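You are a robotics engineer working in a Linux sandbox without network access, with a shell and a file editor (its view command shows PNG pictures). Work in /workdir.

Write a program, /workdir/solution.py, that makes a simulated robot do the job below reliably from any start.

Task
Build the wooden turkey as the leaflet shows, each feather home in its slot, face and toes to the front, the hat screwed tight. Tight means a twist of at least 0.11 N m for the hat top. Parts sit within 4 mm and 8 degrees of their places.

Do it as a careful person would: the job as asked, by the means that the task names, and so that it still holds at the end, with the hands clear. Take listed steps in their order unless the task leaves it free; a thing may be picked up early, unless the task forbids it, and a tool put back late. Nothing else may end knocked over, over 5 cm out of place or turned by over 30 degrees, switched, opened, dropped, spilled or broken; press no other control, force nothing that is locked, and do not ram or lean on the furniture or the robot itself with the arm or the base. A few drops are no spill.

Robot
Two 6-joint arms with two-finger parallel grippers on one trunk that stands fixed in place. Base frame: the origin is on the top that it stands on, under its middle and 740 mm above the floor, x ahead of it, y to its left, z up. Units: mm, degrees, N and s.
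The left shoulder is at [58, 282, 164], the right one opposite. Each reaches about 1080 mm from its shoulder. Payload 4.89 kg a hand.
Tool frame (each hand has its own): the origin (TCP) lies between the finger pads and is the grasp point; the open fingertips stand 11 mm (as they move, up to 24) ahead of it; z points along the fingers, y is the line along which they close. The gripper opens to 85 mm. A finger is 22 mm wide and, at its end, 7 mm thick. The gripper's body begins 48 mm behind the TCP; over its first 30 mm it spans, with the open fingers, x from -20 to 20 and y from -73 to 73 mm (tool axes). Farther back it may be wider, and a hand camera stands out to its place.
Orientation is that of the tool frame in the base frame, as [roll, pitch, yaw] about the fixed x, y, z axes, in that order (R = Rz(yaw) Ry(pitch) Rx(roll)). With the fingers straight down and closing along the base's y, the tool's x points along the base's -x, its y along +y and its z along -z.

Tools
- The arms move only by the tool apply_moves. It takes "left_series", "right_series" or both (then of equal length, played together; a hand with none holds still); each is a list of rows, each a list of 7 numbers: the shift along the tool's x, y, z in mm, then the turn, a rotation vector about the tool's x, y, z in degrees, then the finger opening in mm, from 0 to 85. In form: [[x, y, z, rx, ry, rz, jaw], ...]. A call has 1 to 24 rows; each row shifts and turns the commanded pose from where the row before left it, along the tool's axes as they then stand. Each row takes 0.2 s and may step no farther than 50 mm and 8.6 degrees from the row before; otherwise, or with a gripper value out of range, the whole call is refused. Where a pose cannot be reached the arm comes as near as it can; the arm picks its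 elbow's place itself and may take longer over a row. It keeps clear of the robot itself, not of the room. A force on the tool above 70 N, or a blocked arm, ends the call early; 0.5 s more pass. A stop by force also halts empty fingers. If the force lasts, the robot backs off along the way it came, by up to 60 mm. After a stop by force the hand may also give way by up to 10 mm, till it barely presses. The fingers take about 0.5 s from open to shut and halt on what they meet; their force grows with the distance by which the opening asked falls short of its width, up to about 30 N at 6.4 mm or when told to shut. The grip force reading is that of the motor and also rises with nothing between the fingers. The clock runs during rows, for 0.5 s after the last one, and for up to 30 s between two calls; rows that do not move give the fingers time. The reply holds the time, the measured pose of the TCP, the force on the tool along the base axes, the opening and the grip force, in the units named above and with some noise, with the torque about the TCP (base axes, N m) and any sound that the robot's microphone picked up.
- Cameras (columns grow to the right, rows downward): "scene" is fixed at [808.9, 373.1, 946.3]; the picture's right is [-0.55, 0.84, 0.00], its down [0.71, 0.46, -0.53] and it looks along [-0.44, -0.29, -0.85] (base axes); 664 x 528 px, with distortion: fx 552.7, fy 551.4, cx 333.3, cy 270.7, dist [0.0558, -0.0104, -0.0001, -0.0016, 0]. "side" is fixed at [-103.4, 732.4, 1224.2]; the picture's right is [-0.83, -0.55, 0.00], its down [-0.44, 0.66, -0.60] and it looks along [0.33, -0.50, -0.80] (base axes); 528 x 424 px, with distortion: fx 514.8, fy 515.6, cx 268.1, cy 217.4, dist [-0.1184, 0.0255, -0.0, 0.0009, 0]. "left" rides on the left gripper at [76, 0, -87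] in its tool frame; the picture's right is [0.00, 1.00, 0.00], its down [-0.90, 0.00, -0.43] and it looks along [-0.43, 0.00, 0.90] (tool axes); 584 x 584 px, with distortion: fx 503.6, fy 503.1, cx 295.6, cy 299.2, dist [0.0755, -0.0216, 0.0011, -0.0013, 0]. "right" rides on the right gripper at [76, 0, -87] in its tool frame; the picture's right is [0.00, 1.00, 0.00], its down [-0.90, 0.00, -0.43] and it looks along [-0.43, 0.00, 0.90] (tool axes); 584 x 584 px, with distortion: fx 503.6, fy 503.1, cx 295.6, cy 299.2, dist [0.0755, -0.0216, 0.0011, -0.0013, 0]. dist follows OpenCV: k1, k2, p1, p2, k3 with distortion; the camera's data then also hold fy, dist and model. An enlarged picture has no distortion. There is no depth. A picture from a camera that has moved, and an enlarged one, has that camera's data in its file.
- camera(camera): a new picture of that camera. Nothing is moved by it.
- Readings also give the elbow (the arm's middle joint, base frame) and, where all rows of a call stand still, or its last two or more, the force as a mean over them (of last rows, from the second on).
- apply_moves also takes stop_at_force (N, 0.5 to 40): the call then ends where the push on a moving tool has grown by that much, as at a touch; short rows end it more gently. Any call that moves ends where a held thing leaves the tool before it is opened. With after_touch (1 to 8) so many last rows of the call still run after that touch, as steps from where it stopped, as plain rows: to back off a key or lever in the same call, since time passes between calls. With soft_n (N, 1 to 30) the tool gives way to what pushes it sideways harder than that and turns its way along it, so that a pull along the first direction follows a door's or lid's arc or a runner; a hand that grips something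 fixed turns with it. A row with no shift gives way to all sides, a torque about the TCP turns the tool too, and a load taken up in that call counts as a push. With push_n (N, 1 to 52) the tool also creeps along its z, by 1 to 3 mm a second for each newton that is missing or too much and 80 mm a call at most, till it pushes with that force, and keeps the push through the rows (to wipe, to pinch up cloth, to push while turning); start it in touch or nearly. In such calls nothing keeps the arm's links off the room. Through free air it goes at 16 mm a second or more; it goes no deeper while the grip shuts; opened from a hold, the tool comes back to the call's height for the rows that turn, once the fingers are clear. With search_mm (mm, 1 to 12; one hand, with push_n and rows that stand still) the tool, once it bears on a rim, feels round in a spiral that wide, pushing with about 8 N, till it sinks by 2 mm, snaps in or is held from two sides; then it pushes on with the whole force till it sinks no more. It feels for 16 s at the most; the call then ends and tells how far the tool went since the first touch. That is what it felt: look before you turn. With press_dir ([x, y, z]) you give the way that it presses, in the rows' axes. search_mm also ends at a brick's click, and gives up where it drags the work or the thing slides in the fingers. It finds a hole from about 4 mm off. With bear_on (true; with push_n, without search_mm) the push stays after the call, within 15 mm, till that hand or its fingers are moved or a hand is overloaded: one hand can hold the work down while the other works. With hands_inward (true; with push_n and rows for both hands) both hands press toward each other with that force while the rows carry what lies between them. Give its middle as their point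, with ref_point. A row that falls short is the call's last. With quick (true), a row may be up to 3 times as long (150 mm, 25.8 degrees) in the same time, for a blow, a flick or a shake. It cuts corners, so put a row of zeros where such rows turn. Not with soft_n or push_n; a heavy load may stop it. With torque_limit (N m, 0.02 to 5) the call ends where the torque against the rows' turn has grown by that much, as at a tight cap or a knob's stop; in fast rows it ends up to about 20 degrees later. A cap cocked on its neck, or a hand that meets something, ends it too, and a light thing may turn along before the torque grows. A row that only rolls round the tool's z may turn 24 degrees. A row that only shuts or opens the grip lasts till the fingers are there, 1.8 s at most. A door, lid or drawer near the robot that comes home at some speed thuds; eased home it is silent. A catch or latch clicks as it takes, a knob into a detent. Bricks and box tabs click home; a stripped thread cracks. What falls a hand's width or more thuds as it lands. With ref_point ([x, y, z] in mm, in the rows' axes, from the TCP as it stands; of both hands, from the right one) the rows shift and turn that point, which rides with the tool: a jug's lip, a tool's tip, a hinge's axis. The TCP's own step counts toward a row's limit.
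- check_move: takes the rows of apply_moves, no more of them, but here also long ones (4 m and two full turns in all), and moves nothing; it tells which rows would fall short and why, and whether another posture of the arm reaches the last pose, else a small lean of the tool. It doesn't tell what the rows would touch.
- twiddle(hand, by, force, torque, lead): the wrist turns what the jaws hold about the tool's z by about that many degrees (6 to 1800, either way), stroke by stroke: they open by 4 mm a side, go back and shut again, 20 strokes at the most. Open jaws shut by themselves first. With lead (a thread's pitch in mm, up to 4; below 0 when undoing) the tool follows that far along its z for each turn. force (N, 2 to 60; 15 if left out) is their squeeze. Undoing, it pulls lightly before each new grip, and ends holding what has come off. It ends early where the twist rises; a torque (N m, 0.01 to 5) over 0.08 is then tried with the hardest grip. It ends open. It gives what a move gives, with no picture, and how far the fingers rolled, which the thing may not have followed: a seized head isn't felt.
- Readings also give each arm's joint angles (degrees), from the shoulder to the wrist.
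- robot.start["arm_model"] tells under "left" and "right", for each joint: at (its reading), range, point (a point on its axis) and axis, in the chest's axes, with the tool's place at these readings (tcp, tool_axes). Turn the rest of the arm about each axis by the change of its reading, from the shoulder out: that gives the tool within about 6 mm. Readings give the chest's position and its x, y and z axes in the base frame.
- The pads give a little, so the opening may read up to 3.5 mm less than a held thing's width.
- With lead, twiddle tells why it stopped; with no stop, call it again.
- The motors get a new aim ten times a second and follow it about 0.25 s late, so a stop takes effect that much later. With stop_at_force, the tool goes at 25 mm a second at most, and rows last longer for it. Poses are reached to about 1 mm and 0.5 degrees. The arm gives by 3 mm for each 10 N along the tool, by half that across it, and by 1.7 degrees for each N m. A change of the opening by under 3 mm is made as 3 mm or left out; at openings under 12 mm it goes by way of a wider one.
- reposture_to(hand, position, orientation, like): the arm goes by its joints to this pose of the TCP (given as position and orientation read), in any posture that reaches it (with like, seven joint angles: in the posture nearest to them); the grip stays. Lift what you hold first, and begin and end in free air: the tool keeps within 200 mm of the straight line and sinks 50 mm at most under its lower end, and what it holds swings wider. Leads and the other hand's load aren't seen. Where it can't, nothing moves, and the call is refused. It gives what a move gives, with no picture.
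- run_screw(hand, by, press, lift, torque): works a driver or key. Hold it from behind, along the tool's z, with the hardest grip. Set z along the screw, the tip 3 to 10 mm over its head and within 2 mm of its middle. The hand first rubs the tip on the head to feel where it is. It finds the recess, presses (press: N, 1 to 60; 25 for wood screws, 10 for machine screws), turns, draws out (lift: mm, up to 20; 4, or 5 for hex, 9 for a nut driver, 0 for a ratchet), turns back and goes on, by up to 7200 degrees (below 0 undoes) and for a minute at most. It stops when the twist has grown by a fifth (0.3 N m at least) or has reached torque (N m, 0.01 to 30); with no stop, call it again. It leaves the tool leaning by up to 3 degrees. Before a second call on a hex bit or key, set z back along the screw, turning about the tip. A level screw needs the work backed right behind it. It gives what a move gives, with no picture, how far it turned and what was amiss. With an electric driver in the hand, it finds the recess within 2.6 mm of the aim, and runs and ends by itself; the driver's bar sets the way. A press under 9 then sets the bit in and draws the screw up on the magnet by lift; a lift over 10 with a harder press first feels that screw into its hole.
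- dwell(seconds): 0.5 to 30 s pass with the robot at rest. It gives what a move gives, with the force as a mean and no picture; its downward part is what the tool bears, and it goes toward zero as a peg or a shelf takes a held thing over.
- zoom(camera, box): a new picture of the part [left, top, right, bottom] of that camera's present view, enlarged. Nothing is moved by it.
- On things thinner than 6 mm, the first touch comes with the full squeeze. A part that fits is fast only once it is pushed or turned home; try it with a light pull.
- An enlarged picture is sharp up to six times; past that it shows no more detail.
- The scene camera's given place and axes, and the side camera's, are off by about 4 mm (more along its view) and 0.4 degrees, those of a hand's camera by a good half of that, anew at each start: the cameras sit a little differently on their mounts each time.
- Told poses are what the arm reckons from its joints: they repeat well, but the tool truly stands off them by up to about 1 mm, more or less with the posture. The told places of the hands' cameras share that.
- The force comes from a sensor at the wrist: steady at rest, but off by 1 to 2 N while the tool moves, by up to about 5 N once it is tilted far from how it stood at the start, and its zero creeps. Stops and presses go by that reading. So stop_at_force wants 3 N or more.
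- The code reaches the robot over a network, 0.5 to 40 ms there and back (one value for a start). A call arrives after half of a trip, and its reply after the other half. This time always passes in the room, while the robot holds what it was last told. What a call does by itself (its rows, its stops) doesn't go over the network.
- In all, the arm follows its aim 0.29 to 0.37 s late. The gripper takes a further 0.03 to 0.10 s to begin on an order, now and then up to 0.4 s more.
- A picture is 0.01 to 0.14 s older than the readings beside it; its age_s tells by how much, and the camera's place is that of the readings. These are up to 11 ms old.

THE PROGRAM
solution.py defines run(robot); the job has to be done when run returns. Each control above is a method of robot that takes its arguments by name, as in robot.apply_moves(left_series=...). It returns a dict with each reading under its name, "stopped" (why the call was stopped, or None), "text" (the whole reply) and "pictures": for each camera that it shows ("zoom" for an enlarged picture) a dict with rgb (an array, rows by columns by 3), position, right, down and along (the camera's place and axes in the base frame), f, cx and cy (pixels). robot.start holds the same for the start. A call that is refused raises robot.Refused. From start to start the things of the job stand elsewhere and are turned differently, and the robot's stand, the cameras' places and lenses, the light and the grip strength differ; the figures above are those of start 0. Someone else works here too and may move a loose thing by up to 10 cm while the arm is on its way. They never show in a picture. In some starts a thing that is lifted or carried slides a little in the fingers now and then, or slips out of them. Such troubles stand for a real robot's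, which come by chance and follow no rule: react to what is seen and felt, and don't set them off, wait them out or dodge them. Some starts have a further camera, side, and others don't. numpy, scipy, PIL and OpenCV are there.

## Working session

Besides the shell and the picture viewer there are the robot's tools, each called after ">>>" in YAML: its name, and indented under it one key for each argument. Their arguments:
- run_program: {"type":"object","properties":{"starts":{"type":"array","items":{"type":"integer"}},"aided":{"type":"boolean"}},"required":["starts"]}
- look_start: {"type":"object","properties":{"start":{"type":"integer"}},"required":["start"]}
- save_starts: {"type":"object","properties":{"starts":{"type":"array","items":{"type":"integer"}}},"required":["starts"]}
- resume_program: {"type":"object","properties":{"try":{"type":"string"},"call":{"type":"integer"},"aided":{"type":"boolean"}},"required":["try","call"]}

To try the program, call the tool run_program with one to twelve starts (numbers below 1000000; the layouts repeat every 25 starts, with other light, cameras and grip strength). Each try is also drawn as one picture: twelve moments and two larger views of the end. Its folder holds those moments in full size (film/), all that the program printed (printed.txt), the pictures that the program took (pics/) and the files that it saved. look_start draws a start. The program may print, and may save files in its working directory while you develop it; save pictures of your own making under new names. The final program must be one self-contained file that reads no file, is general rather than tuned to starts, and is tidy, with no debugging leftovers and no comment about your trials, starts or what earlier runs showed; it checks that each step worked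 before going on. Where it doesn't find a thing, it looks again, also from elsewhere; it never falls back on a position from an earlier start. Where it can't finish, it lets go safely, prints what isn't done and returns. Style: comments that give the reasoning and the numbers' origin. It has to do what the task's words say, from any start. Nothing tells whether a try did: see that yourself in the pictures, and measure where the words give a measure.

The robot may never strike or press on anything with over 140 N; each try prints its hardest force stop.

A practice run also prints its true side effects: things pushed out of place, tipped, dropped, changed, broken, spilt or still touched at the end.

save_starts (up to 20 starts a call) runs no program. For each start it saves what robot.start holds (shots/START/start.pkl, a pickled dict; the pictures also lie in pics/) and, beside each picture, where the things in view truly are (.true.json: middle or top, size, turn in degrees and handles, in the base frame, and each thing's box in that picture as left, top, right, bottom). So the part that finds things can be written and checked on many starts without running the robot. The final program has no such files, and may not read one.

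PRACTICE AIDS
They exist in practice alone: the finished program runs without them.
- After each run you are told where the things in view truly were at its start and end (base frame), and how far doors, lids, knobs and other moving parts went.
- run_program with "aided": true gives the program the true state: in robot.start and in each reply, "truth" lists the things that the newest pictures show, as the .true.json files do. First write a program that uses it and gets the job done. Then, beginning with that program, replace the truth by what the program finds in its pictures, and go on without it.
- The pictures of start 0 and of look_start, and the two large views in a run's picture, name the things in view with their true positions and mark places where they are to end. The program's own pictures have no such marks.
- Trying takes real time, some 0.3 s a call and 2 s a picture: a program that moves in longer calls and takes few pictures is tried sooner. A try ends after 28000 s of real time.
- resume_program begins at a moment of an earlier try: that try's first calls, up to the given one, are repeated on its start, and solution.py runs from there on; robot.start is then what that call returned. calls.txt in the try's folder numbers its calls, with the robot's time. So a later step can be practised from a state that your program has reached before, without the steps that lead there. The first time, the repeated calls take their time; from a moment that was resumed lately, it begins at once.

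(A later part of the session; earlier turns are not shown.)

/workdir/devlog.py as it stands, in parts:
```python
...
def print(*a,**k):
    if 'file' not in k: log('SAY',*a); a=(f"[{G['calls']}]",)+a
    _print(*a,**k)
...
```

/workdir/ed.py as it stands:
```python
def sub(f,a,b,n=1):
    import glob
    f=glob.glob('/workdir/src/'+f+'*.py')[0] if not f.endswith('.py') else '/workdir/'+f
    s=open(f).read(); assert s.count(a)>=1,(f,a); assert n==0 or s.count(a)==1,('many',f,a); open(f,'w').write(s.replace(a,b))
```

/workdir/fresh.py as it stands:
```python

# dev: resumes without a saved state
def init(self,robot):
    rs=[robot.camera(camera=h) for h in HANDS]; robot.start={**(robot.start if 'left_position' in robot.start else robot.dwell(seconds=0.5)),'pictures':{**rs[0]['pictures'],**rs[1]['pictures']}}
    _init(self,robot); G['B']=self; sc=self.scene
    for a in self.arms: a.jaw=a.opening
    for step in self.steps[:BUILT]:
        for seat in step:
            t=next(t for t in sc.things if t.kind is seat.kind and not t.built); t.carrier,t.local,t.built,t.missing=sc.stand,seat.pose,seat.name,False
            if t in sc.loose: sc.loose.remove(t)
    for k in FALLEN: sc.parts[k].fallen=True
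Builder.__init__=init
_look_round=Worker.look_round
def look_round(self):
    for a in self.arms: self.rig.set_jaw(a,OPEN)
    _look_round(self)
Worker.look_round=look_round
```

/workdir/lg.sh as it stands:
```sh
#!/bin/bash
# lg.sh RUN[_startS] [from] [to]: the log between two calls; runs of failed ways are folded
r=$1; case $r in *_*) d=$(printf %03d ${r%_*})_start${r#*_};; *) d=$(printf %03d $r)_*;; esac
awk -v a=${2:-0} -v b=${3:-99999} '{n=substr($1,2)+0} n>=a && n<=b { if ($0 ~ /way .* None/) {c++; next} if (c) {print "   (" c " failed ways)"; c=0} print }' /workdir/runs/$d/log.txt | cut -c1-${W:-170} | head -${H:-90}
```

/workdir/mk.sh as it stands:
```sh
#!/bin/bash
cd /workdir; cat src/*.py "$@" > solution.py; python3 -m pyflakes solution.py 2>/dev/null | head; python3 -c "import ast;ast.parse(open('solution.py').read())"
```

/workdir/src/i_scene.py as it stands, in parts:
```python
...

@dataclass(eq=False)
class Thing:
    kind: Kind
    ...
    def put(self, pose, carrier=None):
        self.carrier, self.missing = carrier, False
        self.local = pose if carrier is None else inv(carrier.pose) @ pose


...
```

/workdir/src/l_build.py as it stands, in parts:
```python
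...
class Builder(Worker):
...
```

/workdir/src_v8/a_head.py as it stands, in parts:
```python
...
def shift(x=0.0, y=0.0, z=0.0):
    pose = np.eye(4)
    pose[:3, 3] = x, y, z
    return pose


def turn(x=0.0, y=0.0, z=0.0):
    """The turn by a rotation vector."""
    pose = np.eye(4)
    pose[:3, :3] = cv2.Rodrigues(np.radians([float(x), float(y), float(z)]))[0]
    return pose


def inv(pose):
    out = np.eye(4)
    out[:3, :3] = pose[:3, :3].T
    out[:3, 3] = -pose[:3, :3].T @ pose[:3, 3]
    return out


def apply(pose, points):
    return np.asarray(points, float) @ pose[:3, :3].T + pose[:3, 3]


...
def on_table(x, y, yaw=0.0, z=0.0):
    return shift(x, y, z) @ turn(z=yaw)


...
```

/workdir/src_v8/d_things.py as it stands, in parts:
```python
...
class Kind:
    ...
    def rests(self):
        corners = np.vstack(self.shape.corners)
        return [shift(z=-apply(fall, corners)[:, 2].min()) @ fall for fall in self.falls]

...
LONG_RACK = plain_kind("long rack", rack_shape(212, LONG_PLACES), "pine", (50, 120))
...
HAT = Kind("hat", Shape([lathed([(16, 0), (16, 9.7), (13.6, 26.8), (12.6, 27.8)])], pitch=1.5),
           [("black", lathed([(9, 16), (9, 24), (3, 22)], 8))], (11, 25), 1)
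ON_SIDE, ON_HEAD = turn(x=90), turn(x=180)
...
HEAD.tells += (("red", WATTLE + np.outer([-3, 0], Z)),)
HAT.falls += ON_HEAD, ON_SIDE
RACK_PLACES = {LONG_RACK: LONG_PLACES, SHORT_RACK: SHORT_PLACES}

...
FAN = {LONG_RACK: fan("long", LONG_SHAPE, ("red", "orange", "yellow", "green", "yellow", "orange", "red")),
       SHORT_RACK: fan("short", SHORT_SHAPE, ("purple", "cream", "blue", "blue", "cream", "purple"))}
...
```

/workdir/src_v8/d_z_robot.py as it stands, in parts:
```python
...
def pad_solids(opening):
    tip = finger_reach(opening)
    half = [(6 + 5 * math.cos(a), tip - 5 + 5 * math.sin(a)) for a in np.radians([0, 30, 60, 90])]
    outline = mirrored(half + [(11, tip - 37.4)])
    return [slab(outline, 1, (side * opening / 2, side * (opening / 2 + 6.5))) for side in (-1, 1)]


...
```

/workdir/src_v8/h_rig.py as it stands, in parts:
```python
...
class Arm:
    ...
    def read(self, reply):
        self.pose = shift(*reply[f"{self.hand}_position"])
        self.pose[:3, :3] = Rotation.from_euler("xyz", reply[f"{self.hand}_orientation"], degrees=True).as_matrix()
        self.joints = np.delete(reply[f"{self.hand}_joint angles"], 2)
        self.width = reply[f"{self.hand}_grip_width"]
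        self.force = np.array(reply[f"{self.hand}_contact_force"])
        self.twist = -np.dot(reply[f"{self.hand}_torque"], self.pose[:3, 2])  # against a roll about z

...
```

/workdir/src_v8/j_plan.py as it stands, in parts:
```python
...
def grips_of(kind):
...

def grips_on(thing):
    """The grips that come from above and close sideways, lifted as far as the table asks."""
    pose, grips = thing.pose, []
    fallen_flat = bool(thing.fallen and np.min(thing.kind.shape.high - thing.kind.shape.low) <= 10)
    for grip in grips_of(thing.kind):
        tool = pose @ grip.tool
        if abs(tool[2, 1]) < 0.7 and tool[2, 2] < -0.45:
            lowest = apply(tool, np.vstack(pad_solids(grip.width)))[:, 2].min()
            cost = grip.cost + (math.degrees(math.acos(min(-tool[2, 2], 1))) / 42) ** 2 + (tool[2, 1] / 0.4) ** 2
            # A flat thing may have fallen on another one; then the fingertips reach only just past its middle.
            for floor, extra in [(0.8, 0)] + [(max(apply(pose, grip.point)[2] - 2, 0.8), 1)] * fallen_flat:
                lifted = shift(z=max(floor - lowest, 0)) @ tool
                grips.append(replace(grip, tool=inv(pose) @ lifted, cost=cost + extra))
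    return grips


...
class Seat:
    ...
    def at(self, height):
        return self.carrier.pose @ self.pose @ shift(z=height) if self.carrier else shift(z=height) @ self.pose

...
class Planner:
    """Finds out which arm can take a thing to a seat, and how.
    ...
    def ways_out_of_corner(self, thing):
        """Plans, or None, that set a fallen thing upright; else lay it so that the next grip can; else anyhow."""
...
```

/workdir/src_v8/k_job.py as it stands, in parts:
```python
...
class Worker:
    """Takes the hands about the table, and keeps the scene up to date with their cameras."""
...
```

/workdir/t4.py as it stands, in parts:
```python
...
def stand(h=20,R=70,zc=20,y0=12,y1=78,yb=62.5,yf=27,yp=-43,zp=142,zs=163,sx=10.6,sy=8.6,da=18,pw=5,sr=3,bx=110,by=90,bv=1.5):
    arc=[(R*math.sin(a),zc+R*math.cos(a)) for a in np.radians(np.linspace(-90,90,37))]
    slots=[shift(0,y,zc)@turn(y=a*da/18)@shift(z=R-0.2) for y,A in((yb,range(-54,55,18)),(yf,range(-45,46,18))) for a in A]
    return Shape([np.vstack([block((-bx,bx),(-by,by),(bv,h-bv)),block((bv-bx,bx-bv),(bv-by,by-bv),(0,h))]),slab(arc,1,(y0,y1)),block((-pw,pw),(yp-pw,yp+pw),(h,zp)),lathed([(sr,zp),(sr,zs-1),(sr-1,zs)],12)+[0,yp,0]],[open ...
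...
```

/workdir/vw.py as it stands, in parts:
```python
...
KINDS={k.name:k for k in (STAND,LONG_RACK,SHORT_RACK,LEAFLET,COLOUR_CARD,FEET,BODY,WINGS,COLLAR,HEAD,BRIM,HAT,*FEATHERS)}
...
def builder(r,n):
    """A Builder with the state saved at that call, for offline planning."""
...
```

```bash
cd /workdir && grep -h "follow stand True" runs/0[2-5]*/log.txt runs/0[2-5]*/printed.txt | awk -F'[][]' '{n=split($4,a," "); if (a[1]*a[1]+a[2]*a[2]>400) print}' | sort -u | head; grep -B6 -m1 "stand has been moved" runs/022_start4/log.txt | cut -c1-200
```

```text
[398 608s]   follow stand True 0.47 n277 s0.29 [  1.7 -26.9  -1.1]
[212 325s]   feel short 25.3 F [-1.4  1.2  2.6]
[212 325s]   sink long orange feather in slot 6 to 0: 23.7
[212 325s] SAY Trying again: the long orange feather did not go in.
[216 330s]   show other 0.42 n131 [ 0.7 -0.  -1.6 -0.   0.2 -0. ] tip 1.7
[216 330s]   SHOWN [-0.9 -0.   3.1  0.1  3.7  0. ]
[219 337s]   follow stand True 0.67 n326 s0.52 [10.5  5.5 -0.3]
[219 337s] SAY Trying again: the stand has been moved.
```

```bash
cd /workdir && cp src_v8/i_scene.py src/i_scene.py && python3 - <<'E'
from ed import sub
s=open('/workdir/src/j_plan.py').read()
a=s.index('def grips_on(thing):'); b=s.index('@dataclass(eq=False)\nclass Seat')
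new='''def lifted(tool, width, floor=0.8):
    """The tool's pose, raised so that the pads stay above the floor."""
    return shift(z=max(floor - apply(tool, np.vstack(pad_solids(width)))[:, 2].min(), 0)) @ tool


def grips_on(thing):
    """The grips that come from above and close sideways, lifted as far as the table asks."""
    pose, grips = thing.pose, []
    fallen_flat = thing.fallen and np.min(thing.kind.shape.high - thing.kind.shape.low) <= 10
    for grip in grips_of(thing.kind):
        # A grip from the thing's top side has to clear the table also when the thing is set upright.
        tool = pose @ (lifted(grip.tool, grip.width) if grip.tool[2, 2] < -0.15 else grip.tool)
        if abs(tool[2, 1]) < 0.7 and tool[2, 2] < -0.45:
            cost = grip.cost + (math.degrees(math.acos(min(-tool[2, 2], 1))) / 42) ** 2 + (tool[2, 1] / 0.4) ** 2
            grips.append(replace(grip, tool=inv(pose) @ lifted(tool, grip.width), cost=cost))
            if fallen_flat:  # it may lie on another one; then the fingertips reach only just past its middle
                floor = max(apply(pose, grip.point)[2] - 2, 0.8)
                grips.append(replace(grip, tool=inv(pose) @ lifted(tool, grip.width, floor), cost=cost + 1))
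    return grips


'''
open('/workdir/src/j_plan.py','w').write(s[:a]+new+s[b:])
sub('d_t','HAT.falls += ON_HEAD, ON_SIDE\n','HAT.falls += ON_HEAD, turn(x=98)  # the last: on its cone\n')
E
cat > up.py <<'E'
from vw import *
import time
from multiprocessing import Pool
def one(a):
    name,i,yaw=a; K=KINDS[name]; t0=time.time()
    B=builder('57_10',607); sc=B.scene
    t=next(t for t in sc.things if t.kind is K); t.built=None; t.put(on_table(470,20,yaw)@K.rests[i]@turn(z=11*(K.period<100))); t.fallen=True
    seq=''
    for k in range(3):
        P=Planner(sc,B.arms,0.7*k); plan=next(filter(None,P.ways_out_of_corner(t)),None)
        if plan is None: seq+='X'; break
        t.put(plan.seat.at(0),plan.seat.carrier); up=t.pose[2,2]>0.9
        seq+='U' if up else 'l'
        if up: seq+=f'({plan.grip.cost:.1f})'; break
    return *a,seq,round(time.time()-t0)
jobs=[(name,i,yaw) for name in sys.argv[1:] for i in range(1,len(KINDS[name].rests)) for yaw in ((0,100,200,290) if len(KINDS[name].rests)<4 else (100,))]
with Pool(2) as p:
    for x in p.imap(one,jobs): print(*x,flush=True)
E
export OMP_NUM_THREADS=1 OPENBLAS_NUM_THREADS=1; time timeout 570 python3 up.py hat collar body wings head
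```

```text
hat 1 0 lU(2.9) 11
hat 1 100 lU(2.9) 11
hat 1 200 lU(2.7) 11
hat 1 290 lll 43
hat 2 0 U(3.0) 0
hat 2 100 U(3.1) 0
hat 2 200 U(3.1) 0
hat 2 290 lU(2.9) 9
collar 1 0 U(2.6) 1
collar 1 100 U(2.8) 0
collar 1 200 U(2.6) 0
collar 1 290 lU(2.3) 8
body 1 0 U(2.8) 1
body 1 100 U(2.8) 0
body 1 200 U(2.6) 0
body 1 290 lU(2.3) 7
wings 1 100 lU(6.0) 20
wings 2 100 X 7
wings 3 100 U(5.0) 1
wings 4 100 lU(4.9) 30
head 1 100 lU(5.6) 12
head 2 100 U(5.6) 1
head 3 100 U(8.3) 0
head 4 100 U(5.8) 0
head 5 100 U(3.4) 0
head 6 100 U(2.4) 1
head 7 100 U(5.8) 0
head 8 100 U(8.3) 0
head 9 100 U(5.6) 1
real	1m32.126s
user	2m55.491s
sys	0m0.211s
```

```bash
cd /workdir && cat >> fresh.py <<'E'
_look_round2=Worker.look_round
def look_round(self):
    self.scene.stand.put(on_table(*STAND_AT)); self.scene.loose.remove(self.scene.stand); _look_round2(self)
Worker.look_round=look_round
E
cat > /tmp/p.py <<'E'
BUILT,FALLEN,STAND_AT=8,[HAT],(248,55,114)
PATIENCE=8
E
./mk.sh devlog.py fresh.py /tmp/p.py
```

```text
(no output)
```

>>> resume_program:
  try: "058_start45"
  call: 554

```text
start 45: the program ran to its end; ended at 1424 s after 128 calls; force stops 0; side effects: none; picture: runs/063_start45/film.png
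truly, at the start (base frame, mm): turkey stand middle [252.0, 55.0, 81.0], turned 114.0 degrees; red feather middle [279.0, 274.0, 75.0], turned -104.0 degrees; orange feather middle [319.0, 438.0, 75.0], turned -104.0 degrees; yellow feather middle [361.0, 341.0, 75.0], turned -104.0 degrees; green feather middle [292.0, 329.0, 75.0], turned -104.0 degrees; yellow feather middle [347.0, 286.0, 75.0], turned -104.0 degrees; orange feather middle [305.0, 383.0, 75.0], turned -104.0 degrees; red feather middle [374.0, 395.0, 75.0], turned -104.0 degrees; purple feather middle [317.0, -197.0, 51.0], turned -70.0 degrees; cream feather middle [249.0, -197.0, 51.0], turned -70.0 degrees; blue feather middle [300.0, -152.0, 51.0], turned -70.0 degrees; blue feather middle [232.0, -152.0, 51.0], turned -70.0 degrees; cream feather middle [334.0, -242.0, 51.0], turned -70.0 degrees; purple feather middle [265.0, -242.0, 51.0], turned -70.0 degrees; orange feet middle [422.0, -297.0, 5.0], turned 80.0 degrees; turkey body middle [495.0, 81.0, 28.0], turned -136.0 degrees
truly, at the end (base frame, mm): turkey stand middle [250.0, 55.0, 81.0], turned 113.0 degrees; red feather middle [230.0, -56.0, 87.0], turned 113.0 degrees; orange feather middle [165.0, 94.0, 113.0], turned -67.0 degrees; yellow feather middle [177.0, 64.0, 129.0], turned 113.0 degrees; green feather middle [192.0, 30.0, 136.0], turned 113.0 degrees; yellow feather middle [207.0, -4.0, 129.0], turned 113.0 degrees; orange feather middle [220.0, -33.0, 113.0], turned 113.0 degrees; red feather middle [155.0, 117.0, 87.0], turned -67.0 degrees; purple feather middle [251.0, -16.0, 84.0], turned -67.0 degrees; cream feather middle [242.0, 5.0, 102.0], turned -67.0 degrees; blue feather middle [231.0, 30.0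, 111.0], turned -67.0 degrees; blue feather middle [219.0, 59.0, 111.0], turned -67.0 degrees; cream feather middle [208.0, 84.0, 102.0], turned -67.0 degrees; purple feather middle [199.0, 105.0, 84.0], turned -67.0 degrees; orange feet middle [301.0, 78.0, 25.0], turned 114.0 degrees; turkey body middle [289.0, 72.0, 58.0], turned -157.0 degrees
[45] Trying again: the hat did not go in.
[126] The turkey is built and its hat is tight.
```

```bash
cd /workdir && ./lg.sh 63_45 24 300 | cut -c1-200 | grep -v "in seat \(long\|short\)" | head -70
```

```text
[24 1044s]  lens right [-0.7 -2.2  0.9  0.   0.   0.2]
[24 1044s]  search long rack 0.80 (330,349,1;-104) views 10
[24 1044s]  search short rack 0.63 (283,-199,1;110) views 10
[24 1044s]  search colour card 0.62 (553,442,-1;-9) views 10
[24 1044s]  search leaflet 0.61 (521,-282,2;2) views 10
[24 1044s]  FALLEN hat 0.62 (466,65,13;0 up-0.14) views 10
[27 1070s]  FALLEN hat 0.54 (464,65,17;0 up-0.14) views 12
[30 1091s]  FALLEN hat 0.54 (465,65,18;-1 up-0.14) views 14
[30 1091s] PICK hat left (465,65,17;-1 up-0.14) for None grip cost 2.7 w 32 open 52 cpu 73
[32 1124s]   follow hat True 0.85 n86 s0.67 [-0.2 -0.  -0.1]
[34 1126s]   follow hat True 0.90 n86 s0.71 [-0.3  0.   0. ]
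[35 1128s]   feel short 0.3 F [ 0.7 -0.1 -0.3]
[36 1130s]   jaw 0 -> 32.0 twist before 0.03
[40 1137s]   sight thing 0.43 n124 [-0.6 -0.6 -0.   0.  -0.  -7. ] tip 1.5
[43 1138s]   sight thing 0.41 n126 [-1.   0.2  0.  -0.   0.   2.8] tip 1.0
[45 1141s]   feel short 7.6 F [ 0.  -0.3  0.9]
[45 1141s]   sink None to 0: 3.6
[45 1141s] SAY Trying again: the hat did not go in.
[49 1148s]   show other 0.45 n135 [-0.5  0.  -0.   0.  -0.   0. ] tip 0.5
[49 1148s]   SHOWN [1.3 0.6 0.3 0.  0.9 4.2]
[52 1153s]   sight thing 0.54 n123 [-0.5 -0.2 -0.   0.  -0.  -2.9] tip 0.8
[55 1154s]   sight thing 0.70 n122 [ 0.4  0.2 -0.  -0.  -0.   1.3] tip 0.5
[57 1157s]   feel short 5.8 F [0.4 0.  0.9]
[57 1157s]   sink None to 0: 1.7
[58 1158s]   jaw 38 -> 38.0 twist before 0.04
[59 1160s] LOOK FOR hat
[63 1166s]  FALLEN hat 0.63 (464,55,-3;-15) views 2
[66 1173s]  FALLEN hat 0.63 (466,55,-1;-43) views 4
[69 1183s]  FALLEN hat 0.63 (466,55,-0;-17) views 6
[69 1183s]   looked: missing False (466,55,0;-17)
[69 1183s] PICK hat right (466,55,0;-17) for hat grip cost 0.0 w 32 open 52 cpu 96
[71 1197s]   follow hat True 0.78 n110 s0.64 [-1.1 -0.6  0. ]
[73 1198s]   follow hat True 0.82 n116 s0.67 [ 0.1 -0.4  0. ]
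[74 1201s]   feel short 0.4 F [0.1 0.5 0. ]
[75 1202s]   jaw 0 -> 31.6 twist before 0.03
[79 1212s]   show other 0.42 n139 [-0.4 -0.   0.1 -0.  -0.1 -0. ] tip 0.4
[79 1212s]   SHOWN [-0.2  0.  -0.3  0.  -0.1  0. ]
[81 1217s]   follow stand True 0.70 n269 s0.49 [-0.5 -0.8 -0.5]
[82 1217s]   sight thing 0.46 n154 [ 0.2 -0.3  0.   0.  -0.   4.5] tip 0.4
[84 1218s]   follow stand True 0.71 n220 s0.45 [ 0.4  0.2 -0. ]
[85 1218s]   sight thing 0.60 n157 [ 0.3  0.3  0.   0.  -0.  -8. ] tip 0.4
[87 1221s]   feel short 12.3 F [0.6 0.8 0.7]
[87 1221s]   sink hat to 0: 8.2
[89 1225s]   jaw 44 -> 43.6 twist before 0.05
[91 1282s]   ! twiddle fingers rolled: 900.0 | strokes: 6
[92 1282s]  search stand 0.18 (248,55,-2;113) views 1
[92 1282s]   follow stand True 0.60 n139 s0.37 [-0.2  0.5 -0.2]
[93 1282s]   in seat hat 0.51 n226 [ 0.8  0.5  3.  -0.3 -0.1 -3.6]
[94 1286s]   jaw 0 -> 31.2 twist before 0.03
[101 1294s]   jaw 47 -> 47.2 twist before 0.04
[101 1294s]   holds twist False
[102 1358s]   ! twiddle fingers rolled: 900.0 | strokes: 6
[103 1358s]  search stand 0.21 (248,55,-1;113) views 1
[103 1358s]   follow stand True 0.60 n184 s0.42 [-0.4 -0.5 -0.1]
[104 1358s]   in seat hat 0.56 n234 [ 0.4  0.5  0.5 -0.2 -0.1  0.6]
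[105 1362s]   jaw 0 -> 31.2 twist before 0.02
[112 1370s]   jaw 47 -> 47.2 twist before 0.04
[112 1370s]   holds twist False
[113 1406s]   ! twiddle fingers rolled: 272.0 | strokes: 4 | stopped: the twist at the wrist rose to the torque asked for
[114 1406s]   follow stand True 0.67 n259 s0.47 [-0.2 -1.1  0. ]
[115 1406s]   in seat hat 0.69 n240 [-0.5  0.7 -0.   0.4  0.1  0.2]
[116 1408s]   jaw 0 -> 31.6 twist before 0.04
[119 1412s]   jaw 47 -> 47.2 twist before 0.22
[119 1412s]   holds twist True
[124 1419s]   follow stand True 0.61 n308 s0.45 [-0.7  0.4 -0.1]
[124 1419s]   in seat hat 0.66 n207 [-0.8 -0.7  2.8 -0.3  0.1  0.7]
[126 1424s] SAY The turkey is built and its hat is tight.
```

```bash
cd /workdir && cat > /tmp/stop.py <<'E'

# dev: only the long feathers
_open=Builder.open_seats
def open_seats(self):
    s=_open(self)
    if s and s[0][0].kind not in FAN[LONG_RACK]: globals()['PATIENCE']=0
    return s
Builder.open_seats=open_seats
E
./mk.sh devlog.py
```

```text
(no output)
```

>>> run_program:
  starts: [47,43,46]

```text
start 47: the program ran to its end; ended at 933 s after 522 calls; force stops 0; side effects: none; picture: runs/064_start47/film.png
truly, at the start (base frame, mm): turkey stand middle [305.0, 92.0, 81.0], turned -89.0 degrees; red feather middle [287.0, 314.0, 75.0], turned -100.0 degrees; orange feather middle [317.0, 479.0, 75.0], turned -100.0 degrees; yellow feather middle [365.0, 385.0, 75.0], turned -100.0 degrees; green feather middle [297.0, 369.0, 75.0], turned -100.0 degrees; yellow feather middle [355.0, 330.0, 75.0], turned -100.0 degrees; orange feather middle [307.0, 424.0, 75.0], turned -100.0 degrees; red feather middle [375.0, 441.0, 75.0], turned -100.0 degrees; purple feather middle [379.0, -153.0, 51.0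], turned -99.0 degrees; cream feather middle [319.0, -119.0, 51.0], turned -99.0 degrees; blue feather middle [386.0, -105.0, 51.0], turned -99.0 degrees; blue feather middle [327.0, -72.0, 51.0], turned -99.0 degrees; cream feather middle [371.0, -200.0, 51.0], turned -99.0 degrees; purple feather middle [312.0, -166.0, 51.0], turned -99.0 degrees; orange feet middle [334.0, -379.0, 5.0], turned -82.0 degrees; turkey body middle [161.0, -55.0, 28.0], turned 1.0 degrees
truly, at the end (base frame, mm): turkey stand middle [299.0, 94.0, 81.0], turned -89.0 degrees; red feather middle [363.0, 0.0, 87.0], turned -89.0 degrees; orange feather middle [363.0, 25.0, 113.0], turned 91.0 degrees; yellow feather middle [362.0, 57.0, 129.0], turned -89.0 degrees; green feather middle [362.0, 94.0, 136.0], turned -89.0 degrees; yellow feather middle [361.0, 132.0, 129.0], turned -89.0 degrees; orange feather middle [362.0, 164.0, 113.0], turned -89.0 degrees; red feather middle [361.0, 189.0, 87.0], turned -89.0 degrees; purple feather middle [325.0, 160.0, 84.0], turned -89.0 degrees; cream feather middle [326.0, 137.0, 102.0], turned 91.0 degrees; blue feather middle [326.0, 109.0, 111.0], turned -89.0 degrees; blue feather middle [326.0, 79.0, 111.0], turned -89.0 degrees; cream feather middle [326.0, 51.0, 102.0], turned -89.0 degrees; purple feather middle [326.0, 28.0, 84.0], turned -89.0 degrees; orange feet middle [243.0, 94.0, 25.0], turned -90.0 degrees; turkey body middle [256.0, 94.0, 58.0], turned 2.0 degrees
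[57] Trying again: the long red feather did not go in.
[150] Trying again: the long yellow feather did not go in.
[183] Trying again: the long green feather did not go in.
[235] Trying again: the short purple feather did not go in.
[267] Trying again: the short cream feather did not go in.
[522] The turkey is built and its hat is tight.

start 43: the program ran to its end; ended at 882 s after 503 calls; force stops 0; side effects: none; picture: runs/064_start43/film.png
truly, at the start (base frame, mm): turkey stand middle [368.0, 14.0, 81.0], turned 4.0 degrees; red feather middle [338.0, 161.0, 75.0], turned -90.0 degrees; orange feather middle [338.0, 329.0, 75.0], turned -90.0 degrees; yellow feather middle [402.0, 245.0, 75.0], turned -90.0 degrees; green feather middle [338.0, 217.0, 75.0], turned -90.0 degrees; yellow feather middle [402.0, 189.0, 75.0], turned -90.0 degrees; orange feather middle [338.0, 273.0, 75.0], turned -90.0 degrees; red feather middle [402.0, 301.0, 75.0], turned -90.0 degrees; purple feather middle [382.0, -306.0, 51.0], turned -100.0 degrees; cream feather middle [323.0, -272.0, 51.0], turned -100.0 degrees; blue feather middle [390.0, -259.0, 51.0], turned -100.0 degrees; blue feather middle [331.0, -225.0, 51.0], turned -100.0 degrees; cream feather middle [374.0, -354.0, 51.0], turned -100.0 degrees; purple feather middle [315.0, -319.0, 51.0], turned -100.0 degrees; orange feet middle [92.0, -116.0, 5.0], turned 162.0 degrees; turkey body middle [167.0, -302.0, 28.0], turned -128.0 degrees
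truly, at the end (base frame, mm): turkey stand middle [367.0, 13.0, 81.0], turned 4.0 degrees; red feather middle [268.0, 70.0, 87.0], turned 4.0 degrees; orange feather middle [432.0, 80.0, 113.0], turned -176.0 degrees; yellow feather middle [400.0, 78.0, 129.0], turned -176.0 degrees; green feather middle [363.0, 76.0, 136.0], turned -176.0 degrees; yellow feather middle [325.0, 73.0, 129.0], turned 4.0 degrees; orange feather middle [293.0, 71.0, 113.0], turned -176.0 degrees; red feather middle [457.0, 82.0, 87.0], turned -176.0 degrees; purple feather middle [299.0, 36.0, 84.0], turned 4.0 degrees; cream feather middle [322.0, 37.0, 102.0], turned -176.0 degrees; blue feather middle [380.0, 41.0, 111.0], turned 4.0 degrees; blue feather middle [350.0, 39.0, 111.0], turned 4.0 degrees; cream feather middle [408.0, 42.0, 102.0], turned 4.0 degrees; purple feather middle [431.0, 44.0, 84.0], turned 4.0 degrees; orange feet middle [369.0, -43.0, 25.0], turned -1.0 degrees; turkey body middle [369.0, -30.0, 58.0], turned -85.0 degrees
[122] Trying again: the long yellow feather did not go in.
[254] Trying again: the short cream feather did not go in.
[267] Trying again: the short cream feather did not go in.
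[503] The turkey is built and its hat is tight.

start 46: the program ran to its end; ended at 1364 s after 644 calls; force stops 0; side effects: none; picture: runs/064_start46/film.png
truly, at the start (base frame, mm): turkey stand middle [353.0, 134.0, 81.0], turned 179.0 degrees; red feather middle [381.0, 269.0, 75.0], turned -85.0 degrees; orange feather middle [366.0, 436.0, 75.0], turned -85.0 degrees; yellow feather middle [437.0, 358.0, 75.0], turned -85.0 degrees; green feather middle [376.0, 325.0, 75.0], turned -85.0 degrees; yellow feather middle [442.0, 302.0, 75.0], turned -85.0 degrees; orange feather middle [371.0, 381.0, 75.0], turned -85.0 degrees; red feather middle [432.0, 414.0, 75.0], turned -85.0 degrees; purple feather middle [347.0, -186.0, 51.0], turned -103.0 degrees; cream feather middle [290.0, -147.0, 51.0], turned -103.0 degrees; blue feather middle [358.0, -139.0, 51.0], turned -103.0 degrees; blue feather middle [301.0, -101.0, 51.0], turned -103.0 degrees; cream feather middle [336.0, -232.0, 51.0], turned -103.0 degrees; purple feather middle [279.0, -194.0, 51.0], turned -103.0 degrees; orange feet middle [71.0, -149.0, 5.0], turned 166.0 degrees; turkey body middle [191.0, 87.0, 28.0], turned -99.0 degrees
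truly, at the end (base frame, mm): turkey stand middle [352.0, 137.0, 81.0], turned -169.0 degrees; red feather middle [457.0, 94.0, 87.0], turned -169.0 degrees; orange feather middle [296.0, 62.0, 113.0], turned -169.0 degrees; yellow feather middle [327.0, 68.0, 129.0], turned -169.0 degrees; green feather middle [364.0, 75.0, 136.0], turned -169.0 degrees; yellow feather middle [401.0, 82.0, 129.0], turned -169.0 degrees; orange feather middle [432.0, 88.0, 113.0], turned -169.0 degrees; red feather middle [271.0, 58.0, 87.0], turned 11.0 degrees; purple feather middle [422.0, 123.0, 84.0], turned 11.0 degrees; cream feather middle [399.0, 118.0, 102.0], turned 11.0 degrees; blue feather middle [342.0, 107.0, 111.0], turned 11.0 degrees; blue feather middle [372.0, 113.0, 111.0], turned -169.0 degrees; cream feather middle [315.0, 102.0, 102.0], turned 11.0 degrees; purple feather middle [293.0, 98.0, 84.0], turned -169.0 degrees; orange feet middle [342.0, 192.0, 25.0], turned -168.0 degrees; turkey body middle [344.0, 179.0, 58.0], turned -80.0 degrees
[227] Trying again: the short cream feather did not go in.
[260] Trying again: the short cream feather did not go in.
[274] Trying again: the short cream feather did not go in.
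[375] Trying again: the wings has been moved.
[384] Trying again: the right arm did not get through: stopped in row 5 (right hand): the held thing left the tool; the commanded pose is now the measured one.
[644] The turkey is built and its hat is tight.
```

```bash
cd /workdir && ls && cat mk.sh lg.sh && wc -l src/*.py && awk 'length>120' src/*.py
```

```text
chk.py
devlog.py
dims.py
dr.py
drop.py
drop2.py
drop3.py
drv.py
drv2.py
dv.py
e1.py
ed.py
ends.py
final_v6.py
final_v7.py
final_v8.py
fm.py
fm2.py
fresh.py
kin.py
l16.py
lg.sh
lib0.py
mk.sh
mont.py
ms.py
ms2.py
ov.py
p1.py
pa.py
pb.py
pc.py
pd.py
pe.py
pf.py
pg.py
pics
pr.sh
probe.py
pv.py
quit3.py
rect.py
resume22.py
rs.sh
runs
shots
shows.py
shows2.py
sim.py
sim2.py
solution.py
src
src_v1
src_v2
src_v3
src_v4
src_v5
src_v6
src_v7
src_v8
st22.py
start0
stop1.py
t1.py
t10.py
t11.py
t12.py
t13.py
t14.py
t15.py
t16.py
t2.py
t20.py
t21.py
t22.py
t22b.py
t22c.py
t22d.py
t23.py
t24.py
t25.py
t26.py
t27.py
t28.py
t3.py
t30.py
t31.py
t32.py
t33.py
t34.py
t35.py
t36.py
t37.py
t38.py
t39.py
t4.py
t40.py
t41.py
t42.py
t43.py
t44.py
t45.py
t46.py
t47.py
t48.py
t5.py
t6.py
t7.py
t8.py
t9.py
th.py
th2.py
up.py
v
vw.py
why.py
x1.py
x2.py
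x3.py
x4.py
x5.py
x6.py
y1.py
y2.py
y3.py
y4.py
y5.py
y6.py
y7.py
z1.py
z2.py
z3.py
z4.py
z5.py
z6.py
#!/bin/bash
cd /workdir; cat src/*.py "$@" > solution.py; python3 -m pyflakes solution.py 2>/dev/null | head; python3 -c "import ast;ast.parse(open('solution.py').read())"
#!/bin/bash
# lg.sh RUN[_startS] [from] [to]: the log between two calls; runs of failed ways are folded
r=$1; case $r in *_*) d=$(printf %03d ${r%_*})_start${r#*_};; *) d=$(printf %03d $r)_*;; esac
awk -v a=${2:-0} -v b=${3:-99999} '{n=substr($1,2)+0} n>=a && n<=b { if ($0 ~ /way .* None/) {c++; next} if (c) {print "   (" c " failed ways)"; c=0} print }' /workdir/runs/$d/log.txt | cut -c1-${W:-170} | head -${H:-90}
    88 src/a_head.py
    98 src/b_kin.py
   111 src/c_shapes.py
   179 src/d_things.py
   134 src/d_z_robot.py
   213 src/e_vision.py
   243 src/f_search.py
   140 src/g_clear.py
   175 src/h_rig.py
   217 src/i_scene.py
   400 src/j_plan.py
   157 src/k_job.py
   422 src/l_build.py
  2577 total
```

```bash
cd /workdir && cat src/a_head.py src/k_job.py
```

```text
"""Builds the wooden turkey.

The hands' cameras survey the table, and each thing is found by its colours and then measured by fitting
a model of its edges. For each part in the leaflet's order, a planner picks the arm and the grip that are
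free at both ends of the way. The part and its seat are measured together just before they meet, the part
is lowered by feel, and a last picture has to show it home. Any step that fails raises a Setback, after
which the program looks again and plans anew from what it then sees.
"""
import math
from collections import deque
from contextlib import suppress
from dataclasses import dataclass, replace
from functools import lru_cache
from itertools import chain, pairwise, product, takewhile

import cv2
import numpy as np
from scipy.optimize import linear_sum_assignment
from scipy.sparse.csgraph import dijkstra
from scipy.spatial import ConvexHull
from scipy.spatial.transform import Rotation


# ---------------------------------------------------------------- poses
# A pose is a 4 x 4 matrix; lengths are in mm and angles in degrees.

X, Y, Z = np.eye(3)


def shift(x=0.0, y=0.0, z=0.0):
    pose = np.eye(4)
    pose[:3, 3] = x, y, z
    return pose


def turn(x=0.0, y=0.0, z=0.0):
    """The turn by a rotation vector."""
    pose = np.eye(4)
    pose[:3, :3] = cv2.Rodrigues(np.radians([float(x), float(y), float(z)]))[0]
    return pose


def inv(pose):
    out = np.eye(4)
    out[:3, :3] = pose[:3, :3].T
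    out[:3, 3] = -pose[:3, :3].T @ pose[:3, 3]
    return out


def apply(pose, points):
    return np.asarray(points, float) @ pose[:3, :3].T + pose[:3, 3]


def placed(poses, points):
    """The points under each of n poses: (n, points, 3)."""
    return np.asarray(points, float) @ poses[:, :3, :3].transpose(0, 2, 1) + poses[:, None, :3, 3]


def step_between(a, b):
    """Shift and rotation vector that lead from pose a to pose b, in a's axes."""
    rel = inv(a) @ b
    return np.r_[rel[:3, 3], Rotation.from_matrix(rel[:3, :3]).as_rotvec(degrees=True)]


def stepped(step):
    return shift(*step[:3]) @ turn(*step[3:])


def gap(a, b):
    """Distance and angle between two poses."""
    step = step_between(a, b)
    return np.linalg.norm(step[:3]), np.linalg.norm(step[3:])


def on_table(x, y, yaw=0.0, z=0.0):
    return shift(x, y, z) @ turn(z=yaw)


def yaw_of(pose):
    return math.degrees(math.atan2(pose[1, 0], pose[0, 0]))


def unit(v):
    v = np.asarray(v, float)
    return v / np.maximum(np.linalg.norm(v, axis=-1, keepdims=True), 1e-9)


DOWN = turn(y=180)  # the tool with its fingers straight down


# ---------------------------------------------------------------- getting about and looking

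# Camera places and targets that show the left half of the table; the right arm takes their
# mirror images. The hand stays well above the cards, which are the tallest things at 265 mm.
SURVEY = [((400, 250, 640), (230, 280, 0), 0), ((260, 130, 600), (480, 170, 0), 0),
          ((200, 120, 600), (60, 190, 0), -60), ((330, 300, 620), (520, 480, 0), 0),
          ((420, 330, 620), (250, 560, 0), 0)]
ABOVE_ALL = 330.0


def load_lumps(arm):
    return apply(arm.load.local, shape_lumps(arm.load.kind.shape)) if arm.load else NO_LUMPS


class Worker:
    """Takes the hands about the table, and keeps the scene up to date with their cameras."""

    def __init__(self, robot):
        self.rig, self.scene = Rig(robot), Scene()
        self.arms = list(self.rig.arms.values())
        self.surveys = 0

    def idle(self, arm):
        return self.rig.arms[other(arm.hand)]

    def way(self, arm, goal, thorough=True):
        room = Room(arm.hand, self.scene.obstacles([arm.load]), self.idle(arm).joints)
        openings = {arm.opening, arm.opening if arm.load else arm.jaw}
        lumps = np.vstack([gripper_lumps(opening, 10) for opening in openings])
        margins, spreads = (ON_THE_WAY, (8, 15, 25, 35)) if thorough else (ON_THE_WAY[:1], (15,))
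        ways = (route(room, [*arm.trail, arm.joints], goal, lumps, load_lumps(arm), margin, spreads, self.scene.dice)
                for margin in margins)
        return next((way for way in ways if way is not None), None)

    def has_room(self, arm, postures):
        room = Room(arm.hand, self.scene.obstacles([arm.load]))
        return room.slack(postures, gripper_lumps(OPEN, 12), load_lumps(arm)) > 5

    def go(self, arm, way):
        poses = []
        for a, b in zip(way, way[1:]):
            poses += poses[-1:] * 2 + by_joints(arm.hand, a, b)  # it halts at each corner
        arm.trail.extend(way)
        self.rig.move(arm, poses)

    def park(self, arm, keep_free):
        """Parks an arm up to 50 mm clear of the balls keep_free. Tells whether that worked."""
        spots = np.array(PARKED)
        gaps = np.minimum(ball_gap(robot_balls(arm.hand, spots)[0], keep_free), 50)
        free = self.has_room(arm, spots) & (gaps > SELF_MARGIN)
        # An arm that is turned toward the middle is soon in the way again.
        order = np.lexsort((travel(spots - arm.joints) + 15 * np.maximum(spots[:, 0], 0), -gaps))
        spots = spots[order[free[order]]]
        for spot, thorough in chain(product(spots, [False]), product(spots[:1], [True])):
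            way = self.way(arm, spot, thorough)
            if way is not None:
                self.go(arm, way)
                return True
        return False

    def travel(self, arm, pose, then=(), sight=np.zeros((0, 4))):
        """Takes a hand to a pose, with the other arm out of the way of that and of the poses then."""
        postures = postures_for(arm.hand, [pose, *then])
        if postures is None:
            raise Setback(f"the {arm.hand} arm cannot reach there")
        idle = self.idle(arm)
        keep_free = np.vstack([*robot_balls(arm.hand, postures)[0], sight])
        for attempt in range(3):
            if attempt == 2:  # the arms may each stand in the other's way
                self.park(arm, robot_balls(idle.hand, np.array([idle.joints, *PARKED[:5]]))[0].reshape(-1, 4))
            passed = robot_balls(arm.hand, np.linspace(arm.joints, postures[0], 6))[0].reshape(-1, 4)
            for needed in [np.vstack([keep_free, passed])] * (attempt > 0) + [keep_free]:
                is_clear = attempt == 0 and ball_gap(idle.balls, needed) > 40 and idle.pose[2, 3] > ABOVE_ALL
                if is_clear or self.park(idle, needed):
                    break
            way = self.way(arm, postures[0]) if ball_gap(idle.balls, keep_free) > SELF_MARGIN else None
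            if way is not None:
                return self.go(arm, way)
        raise Setback(f"the {arm.hand} arm finds no free way")

    def survey(self, arm):
        """Views of an arm's half of the table; a later survey takes them from somewhat other places."""
        views = []
        for eye, target, heading in SURVEY:
            for spread in (min(self.surveys // 2, 2) * 50, 0):
                pose = looking(eye + self.scene.dice.normal(0, spread, 3) * [1, 1, 0], target, heading)
                pose = pose if arm.hand == "left" else MIRROR @ pose @ MIRROR
                posture = inverse(arm.hand, pose)
                if posture is not None and self.has_room(arm, [posture])[0]:
                    self.travel(arm, pose)
                    views.append(self.rig.look(arm))
                    break
        self.surveys += 1
        return views

    def look_down_on(self, point, size, earlier=(), best_lean=0):
        """A whole and an enlarged view of a place from above all things, from elsewhere than the earlier views."""
        eyes = np.array([view.pose[:3, 3] for view in earlier] + [np.full(3, 1e4)])
        screens = [(shape, inv(pose)) for shape, pose in self.scene.screens()
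                   if shape.distance(apply(inv(pose), point)) > 30]
        options = []
        for arm, heading, lean in product(self.arms, range(0, 360, 30), (5, 20, 35, 48)):
            pose = aimed_at(point, (ABOVE_ALL + 130 - point[2]) / math.cos(math.radians(lean)), heading, lean)
            posture = inverse(arm.hand, pose)
            if posture is not None:
                eye = apply(pose, CAMERA_AT)
                sight = beads(point + [0, 0, 25], eye, 12, 20)[:-4]
                hidden = sum(shape.hides(apply(back, eye), apply(back, point[None] + [0, 0, 5]))[0]
                             for shape, back in screens)
                own = np.vstack([MAST, arm_balls(arm.hand, posture)[0][0, :WRIST_BALL + 5]])
                hidden += (ball_gap(own, sight) < 0) + 0.5 * bool(arm.load)
                alike = np.exp(-np.linalg.norm(eyes - eye, axis=1) / 120).sum()
                # An arm that reaches far into the other one's half hems that one in.
                across = max(-pose[1, 3] if arm.hand == "left" else pose[1, 3], 0)
                cost = (5 * hidden + 3 * alike + (across / 200) ** 2 + abs(lean - best_lean) / 20
                        + strain(posture[None]) + travel(posture - arm.joints) / 2000 + 0.3 * self.scene.dice.random())
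                options.append((cost, arm, pose, posture, sight))
        for _, arm, pose, posture, sight in sorted(options, key=lambda option: option[0]):
            if self.has_room(arm, [posture])[0]:
                self.travel(arm, pose, sight=sight)
                return [self.rig.look(arm), self.rig.look(arm, point + block(*[(-size, size)] * 2, (0, 1)))]
        return []

    def find(self, thing, views, region):
        """Searches the views for a thing, and adds views of the likeliest places till it is sure."""
        shape, closer = thing.kind.shape, []
        for looks in range(4):
            if thing.fallen:
                fit = self.scene.search_fallen(thing, views + closer, region)
            else:
                fit = self.scene.search(thing, views + closer, region, most=4 + 2 * looks)
            # How a fallen thing lies shows only in slanting views from two sides.
            if fit.pose is None or looks == 3 or fit.match > SURE and looks >= 2 * thing.fallen:
                break
            middle = apply(fit.pose, shape.middle)
            closer += self.look_down_on(middle, shape.radius + 40, closer[::2], 35 * thing.fallen)
        found = fit.match > (FOUND_FALLEN if thing.fallen else FOUND)
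        if found:
            thing.put(settled(shape, fit.pose))
        return found

    def look_round(self):
        for arm in self.arms:
            self.rig.glide(arm, shift(z=max(450 - arm.pose[2, 3], 0)) @ arm.pose, ROW_SHIFT)
        views = []
        for arm in self.arms:
            own = self.survey(arm)
            self.rig.calibrate(arm, own)
            views += own
        self.scene.region = table_bounds(views)
        for thing in self.scene.loose:
            self.find(thing, views, TABLE)
        for rack in self.scene.racks:
            if not rack.missing:
                self.scene.sort_feathers(rack, views)
```

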